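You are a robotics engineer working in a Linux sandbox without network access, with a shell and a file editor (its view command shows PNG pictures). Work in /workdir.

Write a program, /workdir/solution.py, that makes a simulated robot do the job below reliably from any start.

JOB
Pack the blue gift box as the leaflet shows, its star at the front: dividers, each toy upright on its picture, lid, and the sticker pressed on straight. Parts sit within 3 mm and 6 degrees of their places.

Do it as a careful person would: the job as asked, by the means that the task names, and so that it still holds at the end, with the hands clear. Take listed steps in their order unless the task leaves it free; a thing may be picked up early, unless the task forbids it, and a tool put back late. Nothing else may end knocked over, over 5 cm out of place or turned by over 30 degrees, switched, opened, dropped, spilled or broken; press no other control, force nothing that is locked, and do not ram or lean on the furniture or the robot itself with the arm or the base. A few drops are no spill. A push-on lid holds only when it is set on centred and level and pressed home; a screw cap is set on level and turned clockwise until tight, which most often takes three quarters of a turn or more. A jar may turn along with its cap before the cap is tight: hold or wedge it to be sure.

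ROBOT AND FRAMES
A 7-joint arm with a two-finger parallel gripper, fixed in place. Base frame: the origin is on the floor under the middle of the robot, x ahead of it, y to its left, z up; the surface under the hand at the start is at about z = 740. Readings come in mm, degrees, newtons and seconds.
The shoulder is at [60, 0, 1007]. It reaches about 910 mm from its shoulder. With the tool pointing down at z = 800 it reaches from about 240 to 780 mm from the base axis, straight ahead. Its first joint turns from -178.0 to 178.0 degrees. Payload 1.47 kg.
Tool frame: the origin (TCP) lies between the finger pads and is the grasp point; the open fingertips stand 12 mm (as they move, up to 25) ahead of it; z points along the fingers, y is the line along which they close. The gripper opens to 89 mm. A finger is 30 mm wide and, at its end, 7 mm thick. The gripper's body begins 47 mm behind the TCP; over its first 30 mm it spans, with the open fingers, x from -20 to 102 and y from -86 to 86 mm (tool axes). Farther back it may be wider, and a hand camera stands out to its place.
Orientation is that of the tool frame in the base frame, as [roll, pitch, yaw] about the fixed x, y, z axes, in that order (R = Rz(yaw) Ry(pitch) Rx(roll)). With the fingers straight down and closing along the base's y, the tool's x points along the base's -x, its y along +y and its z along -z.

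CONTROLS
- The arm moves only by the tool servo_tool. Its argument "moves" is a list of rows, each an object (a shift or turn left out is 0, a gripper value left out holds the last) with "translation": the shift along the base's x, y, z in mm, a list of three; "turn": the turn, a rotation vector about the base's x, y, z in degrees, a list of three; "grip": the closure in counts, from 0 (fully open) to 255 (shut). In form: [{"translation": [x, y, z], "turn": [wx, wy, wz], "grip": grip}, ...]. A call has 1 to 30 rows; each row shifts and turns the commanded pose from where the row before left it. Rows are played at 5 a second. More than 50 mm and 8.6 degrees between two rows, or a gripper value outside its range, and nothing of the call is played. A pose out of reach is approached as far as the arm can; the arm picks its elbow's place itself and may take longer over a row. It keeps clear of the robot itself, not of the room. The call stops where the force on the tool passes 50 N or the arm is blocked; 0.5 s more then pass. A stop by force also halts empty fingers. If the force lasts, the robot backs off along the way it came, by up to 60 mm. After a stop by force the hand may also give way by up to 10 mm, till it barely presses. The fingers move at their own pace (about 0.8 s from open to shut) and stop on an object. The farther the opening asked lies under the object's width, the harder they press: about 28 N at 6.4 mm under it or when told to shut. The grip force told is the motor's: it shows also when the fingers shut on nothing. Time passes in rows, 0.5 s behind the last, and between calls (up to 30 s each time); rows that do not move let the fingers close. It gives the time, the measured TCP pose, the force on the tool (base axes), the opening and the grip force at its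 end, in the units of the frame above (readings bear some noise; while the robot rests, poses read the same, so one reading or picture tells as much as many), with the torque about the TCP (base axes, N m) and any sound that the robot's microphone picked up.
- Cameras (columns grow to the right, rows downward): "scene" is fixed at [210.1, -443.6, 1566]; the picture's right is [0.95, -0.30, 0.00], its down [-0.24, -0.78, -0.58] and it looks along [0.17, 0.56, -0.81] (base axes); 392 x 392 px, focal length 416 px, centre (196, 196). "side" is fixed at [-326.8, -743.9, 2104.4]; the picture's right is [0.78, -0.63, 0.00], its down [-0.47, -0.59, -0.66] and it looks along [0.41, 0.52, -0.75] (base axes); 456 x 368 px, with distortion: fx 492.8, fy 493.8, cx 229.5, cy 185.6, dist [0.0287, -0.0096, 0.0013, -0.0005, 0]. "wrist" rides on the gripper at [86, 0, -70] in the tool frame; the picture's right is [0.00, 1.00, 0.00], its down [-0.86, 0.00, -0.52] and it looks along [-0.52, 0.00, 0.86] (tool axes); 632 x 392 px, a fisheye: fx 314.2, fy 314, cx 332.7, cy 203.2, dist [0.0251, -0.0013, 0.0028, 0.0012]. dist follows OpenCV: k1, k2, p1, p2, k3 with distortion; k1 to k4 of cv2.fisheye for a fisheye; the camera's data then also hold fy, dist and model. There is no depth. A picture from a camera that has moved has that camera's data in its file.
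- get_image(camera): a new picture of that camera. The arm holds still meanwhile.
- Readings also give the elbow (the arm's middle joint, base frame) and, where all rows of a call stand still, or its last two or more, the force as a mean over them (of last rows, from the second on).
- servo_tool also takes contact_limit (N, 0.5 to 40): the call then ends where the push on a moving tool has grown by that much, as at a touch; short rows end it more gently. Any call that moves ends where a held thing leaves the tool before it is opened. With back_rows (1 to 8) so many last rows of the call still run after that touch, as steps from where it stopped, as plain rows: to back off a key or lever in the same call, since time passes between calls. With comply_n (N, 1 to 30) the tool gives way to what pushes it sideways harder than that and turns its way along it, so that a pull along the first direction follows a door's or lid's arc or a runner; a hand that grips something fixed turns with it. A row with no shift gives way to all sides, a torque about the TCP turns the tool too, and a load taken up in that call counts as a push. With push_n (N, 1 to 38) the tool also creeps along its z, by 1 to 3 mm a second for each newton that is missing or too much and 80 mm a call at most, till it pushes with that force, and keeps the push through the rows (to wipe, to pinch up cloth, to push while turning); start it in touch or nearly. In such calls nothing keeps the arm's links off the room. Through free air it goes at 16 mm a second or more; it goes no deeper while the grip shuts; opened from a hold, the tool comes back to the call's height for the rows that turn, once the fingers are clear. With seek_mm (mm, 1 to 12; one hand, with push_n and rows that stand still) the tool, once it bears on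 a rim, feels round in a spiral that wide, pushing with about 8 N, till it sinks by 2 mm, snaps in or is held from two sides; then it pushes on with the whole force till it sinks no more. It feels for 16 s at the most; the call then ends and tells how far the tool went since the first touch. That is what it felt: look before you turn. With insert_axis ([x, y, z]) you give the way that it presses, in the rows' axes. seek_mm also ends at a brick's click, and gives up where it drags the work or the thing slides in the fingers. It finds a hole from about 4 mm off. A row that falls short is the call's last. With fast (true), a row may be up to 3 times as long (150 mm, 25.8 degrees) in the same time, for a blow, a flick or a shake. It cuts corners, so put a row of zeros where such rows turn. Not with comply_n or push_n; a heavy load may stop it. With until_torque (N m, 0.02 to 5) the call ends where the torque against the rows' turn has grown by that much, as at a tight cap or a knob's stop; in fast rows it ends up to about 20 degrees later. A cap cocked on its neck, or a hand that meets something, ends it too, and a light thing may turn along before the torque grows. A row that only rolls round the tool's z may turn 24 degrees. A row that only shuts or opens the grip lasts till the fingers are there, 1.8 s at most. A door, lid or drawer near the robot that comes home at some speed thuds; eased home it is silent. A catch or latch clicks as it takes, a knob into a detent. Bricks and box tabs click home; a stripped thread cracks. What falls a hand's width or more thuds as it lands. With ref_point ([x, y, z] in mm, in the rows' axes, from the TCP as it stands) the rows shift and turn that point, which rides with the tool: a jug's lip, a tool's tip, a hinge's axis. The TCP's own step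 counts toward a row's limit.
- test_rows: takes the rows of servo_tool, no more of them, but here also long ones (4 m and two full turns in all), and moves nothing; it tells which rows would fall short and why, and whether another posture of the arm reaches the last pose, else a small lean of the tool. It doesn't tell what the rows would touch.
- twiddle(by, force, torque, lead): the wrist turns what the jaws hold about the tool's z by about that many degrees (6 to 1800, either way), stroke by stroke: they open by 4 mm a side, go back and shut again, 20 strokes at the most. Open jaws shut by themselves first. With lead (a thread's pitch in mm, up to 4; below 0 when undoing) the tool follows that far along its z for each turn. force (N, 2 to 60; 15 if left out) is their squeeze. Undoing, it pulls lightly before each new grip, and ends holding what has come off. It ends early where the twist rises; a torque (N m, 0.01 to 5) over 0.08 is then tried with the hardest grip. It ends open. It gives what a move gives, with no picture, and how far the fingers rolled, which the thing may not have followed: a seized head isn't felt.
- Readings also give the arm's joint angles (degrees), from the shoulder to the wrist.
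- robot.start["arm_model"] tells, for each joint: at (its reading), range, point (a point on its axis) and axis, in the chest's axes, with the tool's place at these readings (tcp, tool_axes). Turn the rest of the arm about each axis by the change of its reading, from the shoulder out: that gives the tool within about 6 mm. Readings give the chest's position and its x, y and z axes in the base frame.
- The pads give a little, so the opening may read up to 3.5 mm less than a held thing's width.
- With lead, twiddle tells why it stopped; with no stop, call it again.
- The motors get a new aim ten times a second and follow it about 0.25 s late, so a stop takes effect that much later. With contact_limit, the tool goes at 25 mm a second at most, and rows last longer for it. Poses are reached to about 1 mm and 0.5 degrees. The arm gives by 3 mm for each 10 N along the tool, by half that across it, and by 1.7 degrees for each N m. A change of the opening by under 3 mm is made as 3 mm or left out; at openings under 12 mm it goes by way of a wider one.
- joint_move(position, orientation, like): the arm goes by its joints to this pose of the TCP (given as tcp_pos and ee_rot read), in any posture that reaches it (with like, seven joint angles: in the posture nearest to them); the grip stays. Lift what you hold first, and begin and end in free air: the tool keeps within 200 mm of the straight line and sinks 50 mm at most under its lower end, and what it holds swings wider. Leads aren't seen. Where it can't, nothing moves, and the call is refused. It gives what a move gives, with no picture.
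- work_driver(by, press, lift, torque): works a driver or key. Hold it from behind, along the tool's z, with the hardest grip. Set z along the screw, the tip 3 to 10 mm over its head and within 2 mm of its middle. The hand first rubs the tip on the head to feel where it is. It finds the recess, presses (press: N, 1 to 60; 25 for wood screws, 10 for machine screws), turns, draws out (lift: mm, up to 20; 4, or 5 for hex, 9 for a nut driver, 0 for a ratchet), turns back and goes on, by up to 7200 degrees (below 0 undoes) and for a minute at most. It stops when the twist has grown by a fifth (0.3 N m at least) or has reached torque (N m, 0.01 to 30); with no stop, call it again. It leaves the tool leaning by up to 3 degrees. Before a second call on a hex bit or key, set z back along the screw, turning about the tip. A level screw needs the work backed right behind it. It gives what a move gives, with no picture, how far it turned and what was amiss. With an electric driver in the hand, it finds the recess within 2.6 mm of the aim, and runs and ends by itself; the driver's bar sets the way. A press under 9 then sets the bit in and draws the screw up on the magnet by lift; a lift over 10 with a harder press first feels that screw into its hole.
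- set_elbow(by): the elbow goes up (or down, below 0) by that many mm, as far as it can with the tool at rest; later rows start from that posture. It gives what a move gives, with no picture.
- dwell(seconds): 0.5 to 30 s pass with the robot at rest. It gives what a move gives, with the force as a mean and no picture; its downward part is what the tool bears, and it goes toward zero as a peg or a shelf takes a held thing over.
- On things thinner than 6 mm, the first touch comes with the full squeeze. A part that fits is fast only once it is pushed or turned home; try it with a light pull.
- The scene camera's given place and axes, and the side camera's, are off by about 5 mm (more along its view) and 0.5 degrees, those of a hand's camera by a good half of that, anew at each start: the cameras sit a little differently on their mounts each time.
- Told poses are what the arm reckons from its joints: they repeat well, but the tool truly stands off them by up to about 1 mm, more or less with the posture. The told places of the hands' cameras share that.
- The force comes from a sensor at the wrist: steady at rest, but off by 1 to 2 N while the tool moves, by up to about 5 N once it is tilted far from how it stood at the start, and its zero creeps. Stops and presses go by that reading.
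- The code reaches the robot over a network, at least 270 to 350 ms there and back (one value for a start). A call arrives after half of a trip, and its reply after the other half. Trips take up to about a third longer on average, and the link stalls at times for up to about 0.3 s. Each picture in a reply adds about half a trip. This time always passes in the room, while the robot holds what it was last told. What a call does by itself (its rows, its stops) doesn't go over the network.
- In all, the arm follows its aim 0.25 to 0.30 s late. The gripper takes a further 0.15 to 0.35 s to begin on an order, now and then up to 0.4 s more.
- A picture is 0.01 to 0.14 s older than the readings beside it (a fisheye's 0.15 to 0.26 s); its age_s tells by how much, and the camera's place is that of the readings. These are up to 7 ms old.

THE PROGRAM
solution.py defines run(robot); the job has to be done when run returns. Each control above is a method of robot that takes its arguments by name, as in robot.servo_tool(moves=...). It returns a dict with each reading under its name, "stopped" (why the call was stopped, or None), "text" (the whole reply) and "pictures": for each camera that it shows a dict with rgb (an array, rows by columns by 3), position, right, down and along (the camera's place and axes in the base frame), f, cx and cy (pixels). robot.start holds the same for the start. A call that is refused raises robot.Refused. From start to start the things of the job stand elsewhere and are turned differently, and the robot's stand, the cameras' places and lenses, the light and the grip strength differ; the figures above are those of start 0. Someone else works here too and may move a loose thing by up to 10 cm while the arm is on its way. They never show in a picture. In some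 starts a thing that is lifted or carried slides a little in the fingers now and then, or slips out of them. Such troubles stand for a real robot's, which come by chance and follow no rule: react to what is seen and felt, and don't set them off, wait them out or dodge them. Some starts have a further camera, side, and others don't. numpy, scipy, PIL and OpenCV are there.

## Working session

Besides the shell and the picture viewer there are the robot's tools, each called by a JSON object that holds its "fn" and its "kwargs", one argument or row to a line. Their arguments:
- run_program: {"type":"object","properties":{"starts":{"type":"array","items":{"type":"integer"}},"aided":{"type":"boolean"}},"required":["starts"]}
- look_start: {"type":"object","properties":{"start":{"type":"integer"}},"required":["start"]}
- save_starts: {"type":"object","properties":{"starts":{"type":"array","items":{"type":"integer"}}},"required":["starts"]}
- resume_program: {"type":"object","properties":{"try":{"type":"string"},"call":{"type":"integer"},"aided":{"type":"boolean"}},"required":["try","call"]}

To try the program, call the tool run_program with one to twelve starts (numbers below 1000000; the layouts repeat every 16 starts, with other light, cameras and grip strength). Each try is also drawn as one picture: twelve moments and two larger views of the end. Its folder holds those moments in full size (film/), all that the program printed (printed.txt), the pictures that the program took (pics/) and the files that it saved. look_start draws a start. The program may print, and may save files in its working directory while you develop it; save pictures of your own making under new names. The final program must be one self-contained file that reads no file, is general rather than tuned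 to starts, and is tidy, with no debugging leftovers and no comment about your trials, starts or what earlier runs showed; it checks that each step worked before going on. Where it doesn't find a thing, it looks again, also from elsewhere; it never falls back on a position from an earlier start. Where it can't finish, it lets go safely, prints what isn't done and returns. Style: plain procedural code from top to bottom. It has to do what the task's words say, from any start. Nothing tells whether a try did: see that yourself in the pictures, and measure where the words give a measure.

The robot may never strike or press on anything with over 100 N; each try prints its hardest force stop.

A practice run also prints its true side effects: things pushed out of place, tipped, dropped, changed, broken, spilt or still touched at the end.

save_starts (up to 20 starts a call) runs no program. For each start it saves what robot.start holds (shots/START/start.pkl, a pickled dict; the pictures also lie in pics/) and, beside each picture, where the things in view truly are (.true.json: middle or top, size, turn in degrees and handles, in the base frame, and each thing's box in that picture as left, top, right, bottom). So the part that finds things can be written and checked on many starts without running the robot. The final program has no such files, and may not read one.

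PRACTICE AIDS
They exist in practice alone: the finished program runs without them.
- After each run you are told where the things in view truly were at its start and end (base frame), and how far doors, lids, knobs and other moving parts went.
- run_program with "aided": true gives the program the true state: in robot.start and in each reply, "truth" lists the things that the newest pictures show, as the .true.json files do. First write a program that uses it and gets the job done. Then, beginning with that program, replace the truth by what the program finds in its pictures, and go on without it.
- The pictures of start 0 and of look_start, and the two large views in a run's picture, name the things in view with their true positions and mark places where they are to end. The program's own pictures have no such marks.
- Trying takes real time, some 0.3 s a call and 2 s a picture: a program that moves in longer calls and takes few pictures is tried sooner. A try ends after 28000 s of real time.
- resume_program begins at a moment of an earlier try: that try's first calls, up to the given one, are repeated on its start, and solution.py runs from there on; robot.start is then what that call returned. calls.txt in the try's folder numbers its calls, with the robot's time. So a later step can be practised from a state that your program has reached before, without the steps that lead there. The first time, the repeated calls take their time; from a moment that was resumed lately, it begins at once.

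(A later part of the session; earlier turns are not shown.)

```bash
cd /workdir && ls && cat src/d_move.py
```

```text
__pycache__
common_x.py
dev
ex1.py
ex2.py
ex3.py
ex4.py
ex5.py
ex6.py
ex7.py
final_fallback1.py
final_fallback2.py
final_v3.py
final_v4.py
mk.sh
mont.py
pics
runs
shots
solution.py
src
src_bak1
src_bak2
src_bak3
src_bak4
src_bak5
src_bak6
src_bak7
src_bak8
start0
truth_tab.py
v


# ---------------------------------------------------------------- moving

def pointing(yaw, pitch=0.0):
    """Tool axes with the fingers down and the camera looking toward yaw; pitch raises its gaze."""
    return about_z(yaw) @ turn([0, -pitch, 0]) @ np.diag([-1.0, 1.0, -1.0])


def polar(angle, radius, height):
    return np.append(SHOULDER[:2], W['table'] + height) + about_z(angle)[:, 0] * radius


def camera_at(place, height, axes):
    """The tool pose that has the camera at a height straight above a place."""
    return np.append(place[:2], W['table'] + height) - axes @ (CAMERA[0] + W['mount'][:3]), axes


def overhead(place, height, offset, pitch):
    """A tool pose from which the camera gazes at a place; offset is its yaw against the bearing."""
    axes = pointing(bearing(place) + offset, pitch)
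    gaze = axes @ CAMERA[1][:, 2]
    return camera_at(place + gaze * (height - 30) / gaze[2], height, axes)


def tips_at(place, axes, width):
    """The tool pose that has the fingertips at a place."""
    return place - tip_reach(width) * axes[:, 2], axes


def roll(pose):
    """About what the last joint reads at a tool pose."""
    return wrap(bearing(pose[0]) - heading(pose[1][:, 1]) - 90)


def easy_yaw(place, yaw):
    """Of yaw and its opposite, the one that keeps the last joint nearer its middle."""
    return yaw + 180 * (abs(roll((place, pointing(yaw)))) > 90)


def stretch(pose):
    """How far the wrist is from the shoulder at a tool pose."""
    along = pose[1][:, 2]
    flange = pose[0] - 247 * along - SHOULDER
    return np.linalg.norm(flange - 76 * unit(flange - along * (flange @ along)))


def reachable(pose):
    """The pose, drawn in toward the robot as far as the arm needs."""
    while stretch(pose) > 638:
        pose = pose[0] - 3 * about_z(bearing(pose[0]))[:, 0], pose[1]
    return pose


def note(reply, asked=None):
    """Keeps the readings and the commanded pose, and notices a lost load. True where nothing stopped the tool."""
    pose = np.array(reply['tcp_pos'], float), Rotation.from_euler('xyz', reply['ee_rot'], True).as_matrix()
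    arrived = asked and not reply['stopped'] and np.less(apart(pose, asked), (2.5, 1.5)).all()
    ARM.update(pose=pose, aim=asked if arrived else pose, width=reply['width'], joints=np.array(reply['joint angles']))
    if LOAD and (ARM['width'] < LOAD['narrowest'] or 'left the tool' in str(reply['stopped'])):
        kind = LOAD['kind']
        W['seen'][kind] = upright(*outward(pose, LOAD['held'][0])[:2], 26)
        W['fallen'].add(kind)
        LOAD.clear()
        raise Trouble(f'the {kind} slipped out of the fingers')
    return not reply['stopped']


def follow(robot, poses, step, **limits):
    """Goes through the poses on straight lines, step mm to a row. True where nothing stopped the tool."""
    rows = []
    for start, end in zip([ARM['aim']] + poses, poses):
        shift = end[0] - start[0]
        spin = Rotation.from_matrix(end[1] @ start[1].T).as_rotvec(degrees=True)
        count = int(max(np.linalg.norm(shift) / step, np.linalg.norm(spin) / 8)) + 1
        rows += [{'translation': (shift / count).tolist(), 'turn': (spin / count).tolist()}] * count
    return all(note(robot.servo_tool(moves=rows[k:k + 30], **limits), poses[-1]) for k in range(0, len(rows), 30))


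def move(robot, pose, step=45.0, **limits):
    return follow(robot, [pose], step, **limits)


def lift(robot, height, step=45.0, **limits):
    return move(robot, reachable(raised(ARM['aim'], height)), step, **limits)


def grip(robot, opening):
    counts = np.interp(opening, [0, 6.1, 10.7, 22.1, 32.8, 44.1, 66.8, 88.8], [255, 240, 224, 192, 160, 128, 64, 0])
    note(robot.servo_tool(moves=[{'grip': round(float(counts))}]), ARM['aim'])


def open_to(robot, opening):
    """Sets the opening of fingers that hold nothing."""
    if not LOAD and abs(ARM['width'] - opening) > 2:
        grip(robot, opening)


def usual_posture(pose):
    """About what the joints read at a tool pose with the elbow up."""
    return np.array([bearing(pose[0]), 10, 0, 115, 0, 60, roll(pose)])


def axes_at(robot, joints):
    """The tool's axes at these joint angles."""
    model = robot.start['arm_model']
    axes = np.array(model['tool_axes'], float).T
    for axis, change in zip(model['axis'][::-1], (joints - model['at'])[::-1]):
        axes = turn(np.multiply(axis, change)) @ axes
    return axes


def by_joints(robot, pose, like):
    """Goes to a pose in the posture nearest to like, or on a straight line where that is refused."""
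    angles = Rotation.from_matrix(pose[1]).as_euler('xyz', degrees=True)
    try:
        clear = note(robot.joint_move(position=pose[0].tolist(), orientation=angles.tolist(), like=like.tolist()), pose)
    except robot.Refused:
        clear = move(robot, pose)
    require(clear, 'the arm met something on its way')


def swing(robot, pose):
    """Goes by the joints, on an arc about the robot, and ends with the elbow up."""
    sweep = bearing(pose[0]) - bearing(ARM['pose'][0])
    legs = int(abs(sweep) / 75) + 1
    for leg in range(1, legs + 1):
        back = sweep * (leg / legs - 1)
        radius = np.hypot(*(pose[0] - SHOULDER)[:2]) if leg == legs else 430
        stop = polar(bearing(pose[0]) + back, radius, pose[0][2] - W['table']), about_z(back) @ pose[1]
        by_joints(robot, stop, usual_posture(stop))


def unfold(robot, pose):
    """Goes to a pose near by and, leg by leg, brings a wrist that has rolled over back to its usual posture."""
    start, joints = ARM['pose'][0], ARM['joints']
    for part in (0.2, 0.4, 0.6, 0.8):
        like = joints + part * (usual_posture(pose) - joints)
        by_joints(robot, (start + part * (pose[0] - start), axes_at(robot, like)), like)
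    swing(robot, pose)


def carry(robot, pose):
    """Takes the load straight across, at a calm pace, and turns it the way that the last joint allows."""
    start, level = ARM['aim'], max(ARM['aim'][0][2], pose[0][2])
    spin = bearing(pose[0]) - bearing(start[0]) - roll(pose) + roll(start)
    legs = [(start[0] + part * (pose[0] - start[0]), about_z(spin * (part - 1)) @ pose[1])
            for part in (1 / 3, 2 / 3, 1)]
    path = [reachable(raised(stop, level - stop[0][2])) for stop in [start] + legs]
    require(follow(robot, path, 25), 'the arm met something on its way')


def travel(robot, pose):
    """Goes to a pose above the things on the table."""
    distance, angle = apart(ARM['pose'], pose)
    if LOAD and (distance > 40 or angle > 20):
        carry(robot, pose)
    elif distance > 130 or angle > 45:
        level = W['table'] + 190
        if ARM['pose'][0][2] < level - 15:
            lift(robot, level - ARM['pose'][0][2])
        swing(robot, reachable(raised(pose, max(level - pose[0][2], 0))))
    require(move(robot, reachable(pose)), 'the arm met something on its way')
    require(not LOAD or apart(ARM['pose'], reachable(pose))[0] < 15, 'the arm fell short')


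def look(robot):
    return make_view(robot.get_image(camera='wrist')['pictures']['wrist'], ARM['width'])


def look_from(robot, pose):
    travel(robot, pose)
    return look(robot)
```

```bash
cd /workdir && cat src/e_plan.py
```

```text
# ---------------------------------------------------------------- choosing a hold

def obstacles(kind, near):
    """Points on what stands about a place, apart from the thing of this kind, from its upper outlines down."""
    shapes = {'box': np.vstack([frame_marks(88, 79) + 62 * UP, frame_marks(85, 76) + 62 * UP,
                                frame_marks(82, 73) + 40 * UP]),
              'lid': np.vstack([frame_marks(45, 10) + 44 * UP, grid(range(-91, 92, 13), range(-81, 82, 9), (22,))]),
              'sticker': np.vstack([frame_marks(22, 28), grid(range(-56, 57, 14), range(-3, 108, 11))]),
              'leaflet': np.vstack([grid(range(-230, 231, 20), (0.3 * z - 150,), (z,)) for z in range(50, 301, 50)]),
              **{name: frame_marks(length / 2, 1.5) for name, (length, _, _) in DIVIDERS.items()},
              **{name: toy_rings(name)[0][1:, ::2].reshape(-1, 3) for name in TOYS}}
    rack = grid(range(-48, 49, 12), (-17, -6, 6, 17), (-23,))
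    tops = np.vstack([outward(pose, shapes[name]) for name, pose in W['seen'].items() if name != kind]
                     + [outward(pose, rack) for name, pose in W['home'].items() if name in DIVIDERS])
    distances = np.linalg.norm((tops - near)[:, :2], axis=1)
    points = np.vstack([tops[distances < (45 if drop % 12 else 130 if drop else 400)] - drop * UP
                        for drop in range(0, 60, 3)])
    return points[points[:, 2] > W['table'] + 4]


def clearance(tool, opening, points):
    """How far the hand at a pose stays from the points; below zero where they are in its way."""
    x, y, z = inward(tool, points).T
    tip, half = tip_reach(opening), opening / 2
    parts = ((0, 15, half + 7, tip), (0, 15, half + 11.5, tip - 17), (0, 16, half + 17, tip - 38),
             (0, 18, half + 28, tip - 48), (41, 61, 60 + 0.6 * half, -47), (0, 46, 46, -77))
    gaps = np.array([[abs(x - middle) - long, abs(y) - wide, z - front] for middle, long, wide, front in parts])
    return (np.linalg.norm(np.maximum(gaps, 0), axis=1) + np.minimum(gaps.max(1), 0)).min()


def effort(tool):
    """What speaks against a tool pose in free air: the limits of the arm, and grasps that failed there."""
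    strain = max(205 - stretch(tool), stretch(raised(tool, 30)) - 638, 0)
    twist = max(abs(roll(tool)) - 150 + (180 - tilt(tool)) / 1.5, 0)
    failures = sum(abs(place - tool[0]).max() < 12 and abs(axes - tool[1]).max() < 0.3 for place, axes in W['failed'])
    return 3 * strain + strain ** 2 / 3 + 20 * twist + abs(roll(tool)) / 30 + 80 * failures


def awkwardness(tool, opening, around):
    """What speaks against a tool pose among things."""
    gap = clearance(tool, opening, around)
    return max(12 - gap, 0) ** 2 + 50 * max(1.5 - gap, 0) + effort(tool)


def steep_enough(axes):
    return axes[2, 2] < -0.56 and PITCHES[0] <= -np.degrees(np.arcsin(axes[2, 0])) <= PITCHES[1]


def backed(tool, distance):
    """The tool pose a distance higher up, in the plane between the fingers."""
    return tool[0] + distance * unit(UP - tool[1][:, 1] * tool[1][2, 1]), tool[1]


def tip_height(tool, opening):
    """The height of the fingertips' lowest corner."""
    return outward(tool, grid((-15, 15), (-opening / 2 - 7, opening / 2 + 7), (tip_reach(opening),)))[:, 2].min()


def kept_above(tool, opening, level):
    return backed(tool, max(level - tip_height(tool, opening), 0) / np.sqrt(1 - tool[1][2, 1] ** 2))


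def bite(tool, width, points):
    """How far inside the outline of the pads the deepest of these points lies."""
    x, _, z = inward(tool, points).T
    return np.minimum(15 - abs(x), tip_reach(width) - z).max()


def toy_width(kind, low, high):
    return 2 * np.interp(np.arange(low, high), *np.array(TOYS[kind][0]).T, right=0).max()


def toy_grasp(kind, pose):
    """The grasp of a standing toy, and its opening, that keeps the hand clear of the neighbours and the arm at ease."""
    height = GRIP_HEIGHT.get(kind, 37.5)
    tips, width = pose[0] + (height - 26) * UP, toy_width(kind, height, 52)
    around = obstacles(kind, tips)
    around = around[(around[:, 2] > tips[2] - 15) & (np.linalg.norm(around - tips, axis=1) < 220)]
    around = np.vstack([around, tips - 100 * UP])
    front = heading(W['seen']['box'][1][:, 0])
    options = []
    for yaw, pitch, lean in product(range(0, 360, 15), (0, -7, 7, -14, 14, -21, 21, -28), (0, -6, 6)):
        axes = pointing(front + yaw, pitch) @ turn([lean, 0, 0])
        for spare, aside in product((14, 8), (0, -6, 6) if within_box(tips) and yaw % 90 == 0 else (0,)):
            grasp = tips_at(tips + aside * pointing(front + yaw)[:, 0], axes, width)
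            cost = awkwardness(grasp, width + spare, around) + abs(pitch) + 20 * abs(lean) - 5 * spare + 5 * abs(aside)
            options.append(((grasp, width + spare), -cost))
    return ranked(options)[0][0]


def toy_holds(kind, pose):
    """The ways to take a toy that lies or leans, across its axis or end to end: (path, opening, its pose, cost)."""
    pose = pose[0], about_z(heading(pose[1][:, 2])) @ turn([0, tilt(pose), 0])
    level = toy_foot(kind, pose) + 1
    for height, spin, slant in product((42, 26, 11), range(0, 360, 15), range(-180, 180, 10)):
        axes = pose[1] @ pointing(spin, slant)
        if steep_enough(axes) and (height - 26) * np.cos(np.radians(slant)) > -3:
            width = toy_width(kind, height - 12, height + 12)
            core = outward(pose, grid((0,), (0,), height - np.r_[20:33:2]))
            stands = PITCHES[0] - 10 < slant < PITCHES[1] + 10
            for depth, spare in product((6, 12), (7, 14)):
                tool = kept_above(tips_at(core[3] + depth * axes[:, 2], axes, width), width + spare, level)
                depth = bite(tool, width, core)
                if depth > 3.5:
                    cost = (100 * (not stands) + max(abs(slant) - 50, 0) / 4 + 15 * (height != 42)
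                            - 4 * min(depth, 8) - 3 * spare + (180 - tilt(tool)) / 4)
                    yield [backed(tool, 45), tool], width + spare, turned(pose, spin * UP), cost
    length = TOYS[kind][0][-1][0]
    middle = outward(pose, (0, 0, length / 2 - 26))
    for spin, side, aside in product(range(0, 360, 10), (90, -90), (0, -8, 8)):
        axes = pose[1] @ about_z(spin) @ turn([side, 0, 0])
        if steep_enough(axes):
            tool = kept_above(tips_at(middle + axes @ [aside, 0, 9], axes, length), length + 10, level)
            if bite(tool, length, outward(pose, [(0, 0, length - 26)])) > 4:
                yield [backed(tool, 45), tool], length + 10, pose, 120 + abs(aside) + (180 - tilt(tool)) / 4


def snug_hold(kind, pose, around):
    """A hold, from a random search, for a toy that has little room: (path, opening, toy's pose, clearance)."""
    rings = toy_rings(kind, 6)[0]
    skin = outward(pose, np.linspace(rings[:-1], rings[1:], 15).reshape(-1, 3))

    def rated(values):
        yaw, pitch, lean, aside, depth = values
        axes = pointing(yaw, pitch) @ turn([lean, 0, 0])
        tips = pose[0] + axes @ [aside, 0, depth]
        x, y, z = inward((tips, axes), skin).T
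        inside = np.minimum(15 - abs(x), -z)
        if inside.max() < 5 or not steep_enough(axes):
            return (values, None), -1e6
        spanned, gripped, bitten = (y[inside > margin] for margin in (-1, 0, 4))
        opening = np.ptp(spanned) + 4
        tool = tips_at(tips + axes[:, 1] * (spanned.max() + spanned.min()) / 2, axes, opening)
        gap = min(clearance(tool, opening, around), tip_height(tool, opening) - W['table'])
        skew = np.degrees(np.arcsin(abs(axes[:, 1] @ pose[1][:, 2])))
        width = np.ptp(gripped)
        cost = (30 * max(width - np.ptp(bitten), 0.3) + 25 * max(14 - width, 0) + opening - width
                + min(skew, 90 - skew) ** 2 / 15 + (180 - tilt(tool)) / 4
                + 6 * max(4 - gap, 0) ** 2 - 300 * min(gap, 0) + effort(tool))
        return (values, ([nudged(tool, ahead * np.eye(6)[2]) for ahead in (-45, 0, 3.5)], opening, pose, gap)), -cost

    found = [rated(values) for values in np.random.uniform(-1, 1, (3000, 5)) * [180, 45, 30, 30, 25]]
    for keep, rounds, step in ((40, 40, 4), (12, 120, 2), (4, 200, 1)):
        found = ranked(found)[:keep]
        for _ in range(rounds):
            tried = [rated(values + np.random.normal(0, step, 5) * [2.5, 2.5, 1.5, 1, 1]) for (values, _), _ in found]
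            found = [ranked(pair)[0] for pair in zip(found, tried)]
    return ranked(found)[0][0][1]


def scoop(edge, along, twist, side, pitch):
    """The path on which the fingers get round a divider's edge and raise it by twist; and that edge's pose then."""
    risen = compose(turned(nudged(edge, -36 * np.eye(6)[2]), [twist, 0, 0]), (36 * UP, np.eye(3)))
    axes = risen[1] @ pointing(side, pitch)
    entry = tips_at(outward(edge, (along, 0, 0)) - risen[1] @ [0, 0.13 * twist, 11], axes, 3)
    return [(entry[0] + 35 * risen[1][:, 2], axes), entry, tips_at(outward(risen, (along, 0, -12)), axes, 3)], risen


def divider_holds(kind, pose):
    """The ways to take a divider, by its faces at either edge or across its width: (path, opening, its pose, cost)."""
    spots = np.linspace(-1, 1, 7) * (DIVIDERS[kind][0] / 2 - 10)
    for along, side, pitch in product(spots, (0, 180), range(-45, 46, 15)):
        cost = abs(along) / 2 + abs(pitch) / 2
        for upper, twist in product((True, False), range(-45, 46, 15)):
            edge = pose if upper else other_edge(pose)
            path, risen = scoop(edge, along, twist, side, pitch)
            opening = 16 + abs(twist) / 4.5
            raises = tilt(risen) <= tilt(edge) + 1
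            if steep_enough(path[1][1]) and raises and tip_height(path[1], opening) > W['table'] + 1:
                extra = abs(twist) * (0.5 + abs(along) / 45) + 200 * (not upper)
                yield path, opening, risen if upper else other_edge(risen), cost + extra
        for face, twist in product((90, -90), range(-20, 21, 10)):
            axes = pose[1] @ turn([face + twist, 0, 0]) @ pointing(side, pitch)
            if steep_enough(axes):
                tips = outward(pose, (along, 0, -18)) + (1.5 + 0.32 * abs(twist)) * axes[:, 2]
                tool = kept_above(tips_at(tips, axes, 36), 40, W['table'] - 0.3)
                edges = [outward(pose, grid(along + np.r_[-15:16:3], (0,), (z,))) for z in (0, -36)]
                if min(bite(tool, 36, points) for points in edges) > 0.5:
                    deeper = kept_above(backed(tool, -3.5), 40, W['table'] - 0.3)
                    yield [backed(tool, 30), tool, deeper], 46, pose, cost + 70 + 3 * abs(twist) + abs(pitch)


def best_hold(kind, holds, around):
    """Of the holds, the one that suits hand and arm best: (path, opening, the thing's pose, clearance)."""
    rated = [((path, opening, pose, clearance(path[1], opening, around)), -cost - awkwardness(path[1], opening, around))
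             for path, opening, pose, cost in holds]
    require(rated, f'the {kind} lies where the hand cannot take it')
    return ranked(rated)[0][0]
```

```bash
cd /workdir && cat src/f_mend.py src/f_main.py
```

```text
# ---------------------------------------------------------------- putting right what has fallen

def likely_places(views, kind):
    """Where to look for a fallen thing: where the views show its colours, where it has been, and in the box."""
    leaflet = [(W['seen']['leaflet'], FOOTPRINTS['leaflet'])]
    places = [pose[0] for pose, _ in scan(views, kind, 6 if kind in TOYS else 2, leaflet)]
    places += [poses[kind][0] for poses in (W['seen'], W['home']) if kind in poses]
    if kind in TOYS:
        others = [pose[0] for name, pose in W['seen'].items() if name in TOYS and name != kind]
        cells = outward(W['seen']['box'], [(x, y, 30) for x, y in CELLS])
        return places + [cell for cell in cells if all(np.linalg.norm(cell - other) > 20 for other in others)]
    return places + [W['seen']['box'][0]]


def close_up(robot, kind, place):
    """The likeliest pose of a thing near a place, and its score. Toys that it has pushed aside there are noted too."""
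    views = views_about(robot, place, 240)
    for name, pose in W['seen'].items():
        if name in TOYS and name not in W['fallen'] and np.linalg.norm(pose[0] - place) < 70:
            pushed, agreement = fit_toy(views, name, pose, (15, 15, 0, 0, 0, 0))
            W['seen'][name] = pushed if agreement > 0.1 else pose
    return any_pose(views, kind, place)


def search(robot, kind):
    """Finds a toy, a divider or the lid, however it lies."""
    sure, enough = (0.42, 0.2) if kind in TOYS else (0.55, 0.28)
    found = []
    for views in outlooks(robot, kind):
        tried = []
        for guess, score in ranked(any_pose(views, kind, place) for place in likely_places(views, kind)):
            new = all(np.linalg.norm(guess[0] - place) > 20 for place in tried)
            if new and len(tried) < 3 and score > 0.12:
                tried.append(guess[0])
                found = ranked(found + [close_up(robot, kind, guess[0])])
                if found[0][1] > sure:
                    return found[0][0]
    require(found and found[0][1] > enough, f'the {kind} was not found')
    return found[0][0]


def set_down(robot, tool, wider, asides=(0,)):
    """Carries the load to a tool pose, lowers it until it bears and opens the fingers. It feels aside for a slot."""
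    travel(robot, raised(tool, 85))
    move(robot, raised(tool, 60))
    for aside in asides:
        aim = outward(tool, (0, aside, 0)), tool[1]
        if aside:
            follow(robot, [raised(ARM['aim'], 4), raised(aim, ARM['aim'][0][2] + 4 - aim[0][2])], 3)
        if sink(robot, aim) < 6:
            break
    W['seen'][LOAD['kind']] = compose(ARM['aim'], LOAD['held'])
    LOAD.clear()
    grip(robot, ARM['width'] + wider)


def put_back(robot):
    """Returns the load to where it stood at first."""
    home = W['home'][LOAD['kind']]
    around = obstacles(LOAD['kind'], home[0])
    tools = [compose(turned(home, yaw * UP), inverse(LOAD['held'])) for yaw in (0, 180)]
    tool = min(tools, key=lambda one: awkwardness(one, 0, around[around[:, 2] > home[0][2] + 5]))
    set_down(robot, tool, 12, (0, 1, -1, 6.5) if LOAD['kind'] in DIVIDERS else (0,))
    let_go(robot, 0)


def toy_rest(kind):
    """The tool pose that stands the held toy on a free spot, or else lays it there so that the next hold can."""
    held, opening = LOAD['held'], ARM['width'] + 16
    slopes = {pitch: tilt(compose((UP, pointing(0, pitch)), held)) for pitch in range(PITCHES[0], PITCHES[1] + 1)}
    stands = min(slopes.values()) < 12
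    pitch = min(slopes, key=lambda pitch: abs(slopes[pitch] - 90 * (not stands)) + abs(pitch) / 20)
    homes = np.array([pose[0] for name, pose in W['home'].items() if name in TOYS])
    options = []
    for spot in np.unique((homes[:, None] + homes).reshape(-1, 3) / 2, axis=0):
        around = obstacles(kind, spot)
        crowding = max(60 - np.linalg.norm((around - spot)[:, :2], axis=1).min(), 0) ** 2 / 3
        for yaw in range(0, 360, 30):
            toy = spot, pointing(yaw, pitch) @ held[1]
            tool = compose(raised(toy, W['table'] - toy_foot(kind, toy)), inverse(held))
            tool = kept_above(tool, opening, W['table'])
            cost = awkwardness(tool, opening, around) + crowding + np.linalg.norm(spot - np.median(homes, 0)) / 5
            cost += 5 * max(240 - stretch(raised(tool, 85)), 0)
            if not stands:
                next_axes = [pointing(heading(toy[1][:, 2]) + side, lean) for side, lean in ((0, -45), (180, 45))]
                cost += min(awkwardness(tips_at(spot - 16 * UP, axes, 30), 40, around) for axes in next_axes)
            options.append((tool, -cost))
    return ranked(options)[0][0]


def shift_toy(robot, kind, pose):
    """Takes a toy, however it lies, to a free spot. It ends standing where the hold allows that."""
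    W['fallen'].add(kind)
    around = obstacles(kind, pose[0])
    hold = best_hold(kind, toy_holds(kind, pose), around)
    path, opening, pose, gap = hold if hold[3] > 2.5 else snug_hold(kind, pose, around)
    require(gap > -1, f'the {kind} lies where the hand cannot take it')
    open_to(robot, opening)
    take(robot, kind, pose, path, 6)
    set_down(robot, toy_rest(kind), 16)
    let_go(robot, 0)


def right_toy(robot, kind, pose):
    """Takes a toy one step toward standing. True where it stands."""
    floor = W['table'] + 4 * within_box(pose[0])
    pose = (pose[0], np.eye(3)) if tilt(pose) < 22 else pose
    gap = toy_foot(kind, pose) - floor
    W['seen'][kind] = pose = raised(pose, -gap * (gap < 5))
    if tilt(pose) > 0:
        shift_toy(robot, kind, pose)
    return tilt(pose) == 0


def drag(robot, kind, pose):
    """Drags a lying divider lengthwise under the fingertips. False, with nothing done, where that makes no room."""
    around, way = obstacles(kind, pose[0]), unit(pose[1][:, 0] * [1, 1, 0])
    middle = outward(pose, (0, 0, -18))

    def in_the_way(distance):
        return (abs((around - middle - distance * way) @ pose[1]) < (DIVIDERS[kind][0] / 2, 30, 12)).all(1).sum()

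    options = []
    for distance in (-81, -54, -27, 27, 54, 81):
        path, opening, _, gap = best_hold(kind, divider_holds(kind, (pose[0] + distance * way, pose[1])), around)
        tools = [tips_at(middle + along * way, pointing(easy_yaw(middle, heading(way))), 0) for along in (0, distance)]
        if in_the_way(distance) <= in_the_way(0) and min(gap, *(clearance(tool, 0, around) for tool in tools)) > 1:
            options.append((tools, -awkwardness(path[1], opening, around) - abs(distance)))
    if options:
        start, finish = ranked(options)[0][0]
        open_to(robot, 0)
        travel(robot, raised(start, 80))
        move(robot, raised(start, 25))
        sink(robot, start)
        move(robot, (ARM['aim'][0] + finish[0] - start[0], start[1]), 3, push_n=4)
        lift(robot, 80)
    return bool(options)


def lay_on_rim(robot, kind):
    """Lays the held divider across a corner of the box's rim, where a finger can get under its inner edge."""
    by_faces = ARM['width'] < 10
    held = other_edge(LOAD['held']) if by_faces else LOAD['held']
    around = obstacles(kind, W['seen']['box'][0])
    options = []
    for x, y, face in product((-1, 1), repeat=3):
        inside = unit(np.array([-x, -y, 0.0]))
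        rest = compose(W['seen']['box'], ([85 * x, 76 * y, 63.5] + 66 * inside,
                                          np.array([np.cross(face * UP, inside), face * UP, inside]).T))
        scoops = [scoop(rest, 0, -45 * face, side, 0) for side in (0, 180)]
        (_, entry, shut), risen = scoops[0]
        tool = compose(risen if by_faces else rest, inverse(held))
        cost = awkwardness(raised(tool, 20), 26, around) + min(awkwardness(path[1], 26, around) for path, _ in scoops)
        options.append(((tool, entry[0] - shut[0], risen[1][:, 2]), -cost - 1e6 * (tilt(tool) < 110)))
    tool, down, out = ranked(options)[0][0]
    set_down(robot, tool, 23 if by_faces else 10)
    if by_faces:
        follow(robot, [(tool[0] + down, tool[1]), (tool[0] + down + 35 * out, tool[1])], 3, contact_limit=8)
    let_go(robot, 0)


def right_divider(robot, kind, pose):
    """Takes a divider one step toward standing where the hand can take it in the usual way. True where it does."""
    around, middle = obstacles(kind, pose[0]), outward(pose, (0, 0, -18))
    if middle[2] < W['table'] + 5:
        flat = about_z(heading(pose[1][:, 0])) @ turn([90 * np.sign(pose[1][2, 1]), 0, 0])
        pose = upright(*middle[:2], 1.5)[0] + 18 * flat[:, 2], flat
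    if tilt(pose) < 6 and abs(pose[1][2, 0]) < 0.03 and clearance(divider_grasp(pose), 20, around) > 2:
        W['seen'][kind] = pose[0], about_z(heading(pose[1][:, 0]))
        return True
    path, opening, gripped, gap = best_hold(kind, divider_holds(kind, pose), around)
    if gap < 1.5 and abs(tilt(pose) - 90) < 40 and not within_box(middle) and drag(robot, kind, pose):
        return False
    open_to(robot, opening)
    take(robot, kind, gripped, path, 1.5)
    if ARM['width'] < 10 and LOAD['held'][1][2, 2] < 0:
        put_back(robot)
        return True
    lay_on_rim(robot, kind)
    return False


def right_lid(robot, kind, pose):
    """Sets the lid back on the table, unless it lies there."""
    if tilt(pose) < 3 and pose[0][2] < W['table'] + 4:
        W['seen'][kind] = upright(*pose[0][:2], 0, heading(pose[1][:, 0]))
        return True
    require(tilt(pose) < 50, 'the lid lies where the hand cannot take it')
    on_lid = compose(inverse(W['home'][kind]), lid_grasp(W['home'][kind]))
    grasp = min((compose(turned(pose, yaw * UP), on_lid) for yaw in (0, 180)), key=lambda tool: abs(roll(tool)))
    open_to(robot, 40)
    take(robot, kind, pose, [backed(grasp, 28), grasp], 12)
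    put_back(robot)
    return True


def recover(robot, kind):
    """Finds a thing that no longer stands where it stood, and works on it until it stands. Gives its pose."""
    step = right_toy if kind in TOYS else right_divider if kind in DIVIDERS else right_lid
    W['fallen'].add(kind)
    for _ in range(6):
        if kind != 'lid':
            find_box(robot)
        W['seen'][kind] = search(robot, kind)
        if step(robot, kind, W['seen'][kind]):
            W['fallen'].remove(kind)
            return W['seen'][kind]
    raise Trouble(f'the {kind} could not be put right')


# ---------------------------------------------------------------- the job

def persist(robot, step, *arguments):
    """Does a step. Where it goes wrong, frees the hand and tries again."""
    for left in range(5, -1, -1):
        try:
            return step(robot, *arguments)
        except (Trouble, ValueError, robot.Refused):
            try:
                free_hand(robot, not left)
            except Trouble:
                let_go(robot, 10)
            if not left:
                raise


def run(robot):
    note(robot.start)
    to_do = ['dividers', 'toys', 'lid', 'sticker']
    try:
        persist(robot, study_table)
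        for kind in DIVIDERS:
            persist(robot, fit_divider, kind)
        to_do.remove('dividers')
        # The second round finds any toy that was pushed off its picture in the meantime.
        for kind in 2 * list(W['cells']):
            persist(robot, pack_toy, kind)
        to_do.remove('toys')
        persist(robot, close_lid)
        persist(robot, press_lid)
        to_do.remove('lid')
        persist(robot, lay_sticker)
        require(persist(robot, press_sticker), 'the sticker is not straight on its place')
        print('The gift box is packed.')
    except (Trouble, ValueError, robot.Refused) as trouble:
        print(f'Not done: {", ".join(to_do)}, because {trouble}.')
```

```bash
cd /workdir && cat src/e_steps.py
```

```text
# ---------------------------------------------------------------- finding things

def survey(robot, radius, side):
    """Pictures all round the front of the robot, looking along the arc to one side."""
    open_to(robot, 89)
    angles = sorted(range(-40, 111, 30), reverse=bool(bearing(ARM['pose'][0]) > 35))
    return [look_from(robot, (polar(angle, radius, 315), pointing(angle + 90 * side, -10))) for angle in angles]


def views_about(robot, place, height):
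    open_to(robot, 89)
    return [look_from(robot, overhead(place, height, offset, -8)) for offset in (90, 180, -90, 0)]


def outlooks(robot, kind):
    """Ever wider sets of pictures: about the place where a thing was last seen, then of the whole table."""
    yield views_about(robot, W['seen'][kind][0], 320) if kind in W['seen'] else W['survey']
    for radius, side in ((430, -1), (560, 1)):
        W['survey'] = survey(robot, radius, side)
        yield W['survey']


def footprints(kind):
    """The ground that other things cover, where kind is not to be sought."""
    return [(pose, FOOTPRINTS[name]) for name, pose in W['seen'].items() if name in FOOTPRINTS and name != kind
            and not (name in DIVIDERS and within_box(pose[0]))]


def guesses(robot, kind):
    """Places to try for a thing: where it was last seen, then what more and more pictures show."""
    if kind in W['seen'] and kind not in W['fallen']:
        yield W['seen'][kind]
    elif kind in DIVIDERS and kind in W['home']:
        yield W['home'][kind]
    if kind in ('box', 'sticker'):
        for views in outlooks(robot, kind):
            yield from [pose for pose, _ in seek(views, kind, footprints(kind))[:2]]
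    else:
        yield recover(robot, kind)


def locate(robot, kind, stand, opening):
    """Finds a thing and ends with the hand at stand(pose) above it. Gives its pose as seen from there, and the view."""
    for pose in guesses(robot, kind):
        open_to(robot, opening)
        for _ in range(3):
            guess = pose
            view = look_from(robot, stand(guess))
            pose = refit(view, kind, guess)
            if pose is None:
                break
            if np.less_equal(apart(pose, guess), (6, 4)).all():
                W['fallen'].discard(kind)
                return pose, view
    raise Trouble(f'the {kind} was not found')


def study_table(robot):
    """Finds everything. The box is measured from all sides and felt, and with it the camera's mount."""
    W['survey'] = survey(robot, 430, -1)
    for box in guesses(robot, 'box'):
        views = [look_from(robot, overhead(box[0], *stand)) for stand in
                 ((260, -60, 0), (230, -90, -30), (260, -180, 0), (340, -180, 0), (330, -270, -30), (260, -300, 0))]
        box, agreement = fit_edges(views, box_edges, box, (15, 15, 5, 0, 0, 5, 4, 4, 4, 0.4, 0.4, 0.4), 16)
        W['mount'] = np.zeros(6)
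        if agreement > 0.75:
            floor = press(robot, outward(box, (0, 0, 4)), heading(box[1][:, 0]), 4, 80)
            again = refit(look_from(robot, overhead(box[0], 260, -180, 0)), 'box', box)
            require(abs(floor) < 8 and again and apart(again, box)[0] < 10, 'the floor of the box was not felt')
            box, _ = fit_edges(views, box_edges, raised(box, floor), (15, 15, 0, 0, 0, 5, 4, 4, 4, 0.4, 0.4, 0.4), 16)
            W['table'] = box[0][2]
            W['seen']['box'], W['cells'] = read_floor(views + W['survey'], box)
            break
    require('box' in W['seen'], 'the box was not found')
    W['seen']['leaflet'] = nudged(scan(views + W['survey'], 'leaflet', 1)[0][0], 150 * np.eye(6)[1])
    for kind in ['lid', 'sticker', *TOYS, *DIVIDERS]:
        found = [(pose, score - max(np.linalg.norm(pose[0] - box[0]) - 500, 0) / 1000)
                 for pose, score in seek(W['survey'] + (views if kind in TOYS else []), kind, footprints(kind))]
        if found:
            W['seen'][kind] = W['home'][kind] = ranked(found)[0][0]


def front_kept(box):
    """A new pose of the box, with the front that is nearest to the last one."""
    return box[0], box[1] @ about_z(180 * (box[1][:, 0] @ W['seen']['box'][1][:, 0] < 0))


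def keep_box(box):
    """Notes a new pose of the box. What is packed goes along."""
    shift = compose(front_kept(box), inverse(W['seen']['box']))
    packed = {kind: compose(shift, pose) for kind, pose in W['seen'].items() if within_box(pose[0])}
    W['seen'].update(packed, box=front_kept(box))


def find_box(robot):
    keep_box(locate(robot, 'box', lambda box: overhead(box[0], 250, -180, 0), 89)[0])


def box_stayed(view):
    """Notes the box's pose in a view. True where it is about where it was."""
    last = W['seen']['box']
    box = refit(view, 'box', last)
    if box:
        keep_box(box)
    return bool(box) and apart(box, last)[0] < 5


def holds(robot, check, *arguments):
    """Makes a check by touch. Where it fails the box may have been moved, so that is found anew for a second one."""
    if check(robot, *arguments):
        return True
    find_box(robot)
    return check(robot, *arguments)


def in_box(x, y, z, yaw):
    """A place in the box's frame, turned by yaw or its opposite, whichever suits the arm."""
    box = W['seen']['box']
    front = heading(box[1][:, 0])
    return np.array([x, y, z], float), about_z(easy_yaw(outward(box, (x, y, z)), front + yaw) - front)


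# ---------------------------------------------------------------- taking and placing

def from_above(place, grasp):
    """For an upright thing at a place: its pose once the fingers have squared it, and the path to the grasp."""
    across = grasp[1][:, 1]
    along = unit(np.cross(across, UP))
    place = place - across * (across @ (place - grasp[0]))
    return (place, np.array([along, across, np.cross(along, across)]).T), [raised(grasp, 28), grasp]


def seize(robot, kind, pose, path, narrowest):
    """Goes along a path and grips the thing, which then has this pose."""
    opening = ARM['width']
    travel(robot, raised(path[0], 32))
    move(robot, path[0])
    W['failed'].append(path[1])
    if not follow(robot, path[1:], 5, contact_limit=6):
        near = apart(ARM['pose'], path[-1])[0] < 4.5
        move(robot, raised(ARM['aim'], 1.5) if near else path[0], 10)
        require(near, f'the fingers met something at the {kind}')
    grip(robot, 0)
    require(narrowest < ARM['width'] < opening - 1, f'the fingers missed the {kind}')
    W['failed'].clear()
    LOAD.update(kind=kind, narrowest=narrowest, source=ARM['aim'], held=compose(inverse(ARM['aim']), pose))


def take(robot, kind, pose, path, narrowest):
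    seize(robot, kind, pose, path, narrowest)
    lift(robot, 30, 8)
    lift(robot, 52, 20)


def let_go(robot, wider):
    LOAD.clear()
    open_to(robot, ARM['width'] + wider)
    lift(robot, 28, 10)
    lift(robot, 50)


def sink(robot, pose):
    """Lowers the tool to a pose and on until it bears. Gives how far above the pose it stopped."""
    if move(robot, raised(pose, 6), 3, contact_limit=5):
        move(robot, raised(pose, -6), 1.5, contact_limit=5)
    return ARM['pose'][0][2] - pose[0][2]


def free_hand(robot, for_good):
    """Sets a load down where it was taken, and leaves the hand above the things. It keeps the sticker for a new try."""
    if LOAD.get('kind') == 'sticker' and not for_good:
        lift(robot, 60, 5)
        return
    if LOAD:
        source = LOAD['source']
        lift(robot, max(source[0][2] + 75 - ARM['pose'][0][2], 0), 15)
        travel(robot, raised(source, 75))
        sink(robot, source)
    let_go(robot, 10)


def goal(place):
    """The tool pose that has the load at a place in the box's frame."""
    return compose(compose(W['seen']['box'], place), inverse(LOAD['held']))


def measure_load(view):
    """Corrects the pose of the load in the tool's frame."""
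    if LOAD['kind'] not in TOYS:
        spread = (6, 2, 6, 4, 4, 3) if LOAD['kind'] == 'lid' else (6, 1, 0, 0, 0, 0)
        pose = refit(view, LOAD['kind'], compose(view['tool'], LOAD['held']), spread, 24)
        if pose:
            LOAD['held'] = compose(inverse(view['tool']), pose)


def line_up(robot, place, hover):
    """Hovers above a place in the box's frame, and measures from there the load and, unless that hides it, the box."""
    for _ in range(4):
        before = goal(place)
        view = look_from(robot, raised(before, hover))
        measure_load(view)
        box = W['seen']['box'] if LOAD['kind'] == 'lid' else refit(view, 'box', W['seen']['box'])
        if box is None:
            find_box(robot)
        else:
            keep_box(box)
            if apart(goal(place), before)[0] < 12:
                return
    raise Trouble('the box would not stay in place')


def press(robot, place, yaw, force, hover):
    """Presses on a place with the shut fingertips, from a height and back. Gives how far above it they stopped."""
    pose = tips_at(place, pointing(easy_yaw(place, yaw)), 0)
    open_to(robot, 0)
    travel(robot, raised(pose, hover))
    if move(robot, raised(pose, 3), 5, contact_limit=force):
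        move(robot, raised(pose, -4 - force * 0.35), 1, contact_limit=force)
    height = ARM['pose'][0][2] - pose[0][2]
    lift(robot, hover - height)
    return height


# ---------------------------------------------------------------- dividers

def divider_grasp(pose):
    return tips_at(pose[0] - 16.5 * UP, pointing(easy_yaw(pose[0], heading(pose[1][:, 0])), -12), 3)


def slip_between_walls(robot, place):
    """Dips the divider's near end into the box, leads it to the wall and levels it. True where it is inside."""
    corner = np.array([-DIVIDERS[LOAD['kind']][0] / 2, 0, -36])

    def dipped(gap, height, slope):
        axes = turn([0, -slope, 0])
        return goal(compose(place, (corner + [gap, 0, height] - axes @ corner, axes)))

    move(robot, dipped(2.5, 66, 4))
    return follow(robot, [dipped(2.5, 50, 4), dipped(-0.7, 50, 4), dipped(-1.9, 50, 0)], 1.5, contact_limit=5)


def divider_seated(robot, kind, place):
    """Presses near both ends of a divider's place. True where its top edge is felt there."""
    top = compose(W['seen']['box'], place)
    spots = outward(top, grid((27 - DIVIDERS[kind][0] / 2, DIVIDERS[kind][0] / 2 - 27), (0,)))
    return max(abs(press(robot, spot, heading(top[1][:, 0]), 6, 45)) for spot in spots) < 3


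def slide_down(robot, place):
    """Lowers the divider from between the walls into its guides. True where it went down."""
    for aside, slid in ((0, 7), (0, 11), (0.8, 12), (-0.8, 16)):
        view = look(robot)
        measure_load(view)
        if not box_stayed(view):
            break
        aim = goal(nudged(place, np.array([0, aside, 0, 0, 0, 0])))
        move(robot, raised(aim, 43), 3, contact_limit=5)
        height = sink(robot, aim)
        if height < slid:
            return True
        lift(robot, 50 - height, 5)
    return False


def fit_divider(robot, kind):
    pose, _ = locate(robot, kind, lambda guess: raised(divider_grasp(guess), 90), 20)
    W['seen'][kind] = pose
    if abs(pose[0][2] - W['table'] - 41) < 0.5 and not within_box(pose[0]):
        W['home'][kind] = pose
    take(robot, kind, *from_above(pose[0], divider_grasp(pose)), 1.5)
    x, y, yaw = DIVIDERS[kind][2]
    place = in_box(x, y, 40, yaw)
    for _ in range(3):
        line_up(robot, place, 92)
        if slip_between_walls(robot, place) and slide_down(robot, place):
            W['seen'][kind] = compose(W['seen']['box'], place)
            let_go(robot, 10)
            require(holds(robot, divider_seated, kind, place), f'the {kind} is not down in its guides')
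            return
        lift(robot, 40, 10)
    raise Trouble(f'the {kind} would not go in')


# ---------------------------------------------------------------- toys

def find_toy(robot, kind):
    """Looks straight down on a toy. Gives the way from where it stands to its place in the box."""
    def stand(guess):
        tool = camera_at(guess[0], 210, pointing(heading(toy_grasp(kind, guess)[0][1][:, 1]) - 90, -15))
        return tool if stretch(tool) < 638 else camera_at(guess[0], 210, pointing(bearing(guess[0]) + 150, -15))

    pose, view = locate(robot, kind, stand, 60)
    if within_box(pose[0]) and not box_stayed(view):
        find_box(robot)
    W['seen'][kind] = pose
    return outward(W['seen']['box'], (*W['cells'][kind], 30)) - pose[0]


def toy_place(kind):
    """A toy's place in the box. The fingers close along a wall, and in a corner they lean away from the other."""
    x, y = W['cells'][kind]
    place = in_box(x, y, 30, 0 if 76 - abs(y) > 85 - abs(x) else 90)
    lean = np.clip(toy_width(kind, GRIP_HEIGHT.get(kind, 37.5), 52) / 2 - 10.5, 0, 5) if x and y else 0
    axes = turn([0, -np.sign(x) * lean, 0])
    return place[0] - 26 * UP + 26 * axes[:, 2], axes @ place[1]


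def check_toy(robot, kind):
    """Looks at a toy that was let go in its cell. A small miss, in the tool's axes, shifts the aim from then on."""
    W['seen'][kind] = compose(W['seen']['box'], (np.array([*W['cells'][kind], 30]), np.eye(3)))
    tool = pointing(heading(ARM['aim'][1][:, 1]) - 90)
    way = find_toy(robot, kind)
    if np.linalg.norm(way) < 4:
        W['miss'] -= 0.3 * way @ tool
    require(np.linalg.norm(way) < 2.3, f'the {kind} is not on its picture')


def pack_toy(robot, kind):
    if np.linalg.norm(find_toy(robot, kind)) < 2.3:
        return
    grasp, opening = toy_grasp(kind, W['seen'][kind])
    if clearance(grasp, opening, obstacles(kind, grasp[0])) < 1:
        shift_toy(robot, kind, W['seen'][kind])
        raise Trouble(f'the {kind} stood too close to something')
    open_to(robot, opening)
    take(robot, kind, *from_above(W['seen'][kind][0], grasp), 6)
    LOAD['held'] = LOAD['held'][0] + W['miss'], LOAD['held'][1]
    place = toy_place(kind)
    for _ in range(2):
        line_up(robot, place, 85)
        move(robot, raised(goal(place), 62))
        height = sink(robot, goal(place))
        if height < 16:
            let_go(robot, 8)
            return check_toy(robot, kind)
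        lift(robot, 70 - height, 10)
    raise Trouble(f'the {kind} would not go in')


# ---------------------------------------------------------------- lid

def lid_grasp(pose):
    """The grasp across the bow's knot, leaning as far as the arm's reach needs."""
    yaw = easy_yaw(pose[0], heading(pose[1][:, 0]))
    for pitch in range(0, -36, -5):
        grasp = tips_at(outward(pose, (0, 0, 25.5 + 15 * np.sin(np.radians(-pitch)))), pointing(yaw, pitch), 19)
        if stretch(raised(grasp, 30)) < 638:
            break
    return grasp


def lid_seated(robot):
    """Presses on the bow's knot, harder if need be. True where the lid is right down."""
    box = W['seen']['box']
    knot = outward(box, (0, 0, 83))
    return any(abs(press(robot, knot, heading(box[1][:, 0]), force, 35)) < 1.5 for force in (20, 36))


def press_lid(robot):
    require(holds(robot, lid_seated), 'the lid is not right down')


def close_lid(robot):
    if 'lid' in W['fallen']:
        recover(robot, 'lid')
        for kind in W['cells']:
            persist(robot, pack_toy, kind)
    find_box(robot)
    pose, _ = locate(robot, 'lid', lambda guess: raised(lid_grasp(guess), 110), 36)
    W['seen']['lid'] = W['home']['lid'] = pose
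    take(robot, 'lid', *from_above(pose[0], lid_grasp(pose)), 12)
    place = in_box(0, 0, 43, 0)
    for aside in ((0, 0), (0, 0), (1, 1), (-1, -1), (1, -1), (-1, 1)):
        line_up(robot, place, 60)
        aim = goal(nudged(place, np.array([*aside, 0, 0, 0, 0])))
        move(robot, raised(aim, 30))
        height = sink(robot, aim)
        if height < 15:
            let_go(robot, 16)
            del W['seen']['lid']
            W['closed'] = True
            return
        lift(robot, 35 - height, 10)
    raise Trouble('the lid would not go on')


# ---------------------------------------------------------------- sticker

def pinch(frame, along, height, lean):
    """A tool pose with the fingertips over a frame's y axis, their faces across it, leaning to point along it."""
    return compose(frame, tips_at(np.array([0, along, height]), turn([lean, 0, 0]) @ pointing(W['flip']), 3))


def sticker_place(box):
    return compose(front_kept(box), (np.array([53, -47, 65.5]), np.eye(3)))


def over_feeder(sticker):
    """A stand above the sticker, with the hand that way round in which its last joint suits the feeder and the lid."""
    def strain(flip):
        at_feeder, at_lid = (abs(roll((pose[0], pose[1] @ pointing(flip))))
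                             for pose in (sticker, sticker_place(W['seen']['box'])))
        return max(at_feeder, at_lid - 30)

    W['flip'] = min((0, 180), key=strain)
    return pinch(sticker, -10, 85, 0)


def peel_sticker(robot):
    """Scoops the overhanging end up on one finger, pinches it and peels the sticker off its feeder."""
    sticker, _ = locate(robot, 'sticker', over_feeder, 32)
    W['seen']['sticker'] = sticker
    open_to(robot, 18)
    move(robot, pinch(sticker, -38, 40, 42))
    require(move(robot, pinch(sticker, -38, -2, 42), 5, contact_limit=8), 'the hand met something at the feeder')
    follow(robot, [pinch(sticker, -15.6, -2, 42), pinch(sticker, -13, 4, 42)], 2)
    grip(robot, 0)
    move(robot, pinch(sticker, -21, 36, 42), 3)
    move(robot, pinch(sticker, -21, 70, 42), 10)
    unfold(robot, pinch(sticker, -40, 140, 10))
    require(refit(look(robot), 'sticker', sticker, STANDING, 8) is None, 'the sticker stayed on its feeder')
    LOAD.update(kind='sticker', narrowest=-1, source=pinch(sticker, 20, 20, 10), held=(42 * UP, np.eye(3)))


def rolling_out(frame):
    """Tool poses that lay the hanging sticker down while its free edge stays in place. The fingers end upright."""
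    stages = np.radians([(80, 80, 10), (65, 70, 10), (45, 58, 10), (20, 41, 10), (0, 28, 5), (0, -5, 0)])
    return [pinch(frame, 27.7 - 18.7 * np.cos(slopes).sum() - 8.5 * np.sin(lean), 8.5 + 18.7 * np.sin(slopes).sum(),
                  np.degrees(lean)) for *slopes, lean in stages]


def lead_to_place(robot):
    """Slides the sticker sideways to its place while only its free edge touches. Gives the frame to lay it in."""
    for _ in range(4):
        view = look(robot)
        require(box_stayed(view), 'the box would not stay in place')
        place = sticker_place(W['seen']['box'])
        seen = refit(view, 'free end', nudged(place, 28 * np.eye(6)[1]), (6, 6, 0, 15, 0, 1), 24)
        require(seen, 'the sticker does not bend onto the lid')
        miss, hand = inward(place, [seen[0], ARM['aim'][0]])[:, 0]
        frame = outward(place, (hand - miss, 0, 0)), place[1]
        if abs(miss) < 1:
            break
        move(robot, rolling_out(frame)[3], 1, contact_limit=3)
    return frame


def lay_sticker(robot):
    """Rolls the sticker out on the lid. One finger presses it on before the other comes off its glue."""
    if not LOAD:
        peel_sticker(robot)
    keep_box(locate(robot, 'box', lambda box: raised(rolling_out(sticker_place(box))[0], 35), 0)[0])
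    path = rolling_out(sticker_place(W['seen']['box']))
    move(robot, raised(path[0], 6))
    follow(robot, path[:4], 2, contact_limit=3)
    frame = lead_to_place(robot)
    follow(robot, rolling_out(frame)[4:], 2, contact_limit=3)
    LOAD.clear()
    grip(robot, 13)
    lift(robot, -18, 1, contact_limit=6)
    let_go(robot, 37)


def find_sticker(robot):
    """Looks down on the closed box. Gives the sticker's pose."""
    box, view = locate(robot, 'box', lambda guess: overhead(sticker_place(guess)[0], 220, -180, -15), 89)
    keep_box(box)
    sticker = refit(view, 'laid', sticker_place(box))
    require(sticker, 'the sticker is not on the lid')
    return sticker


def press_sticker(robot):
    """Presses the sticker on all over, and tries the lid once more."""
    before = find_sticker(robot)
    for spot in outward(before, grid((-7, 7), (20, 7, -7, -20))):
        require(abs(press(robot, spot, heading(before[1][:, 0]), 12, 25)) < 3, 'the sticker was not felt')
    press_lid(robot)
    after = find_sticker(robot)
    require(apart(before, after)[0] < 12, 'the box moved under the fingers')
    return np.less(apart(after, sticker_place(W['seen']['box'])), (3, 6)).all()
```

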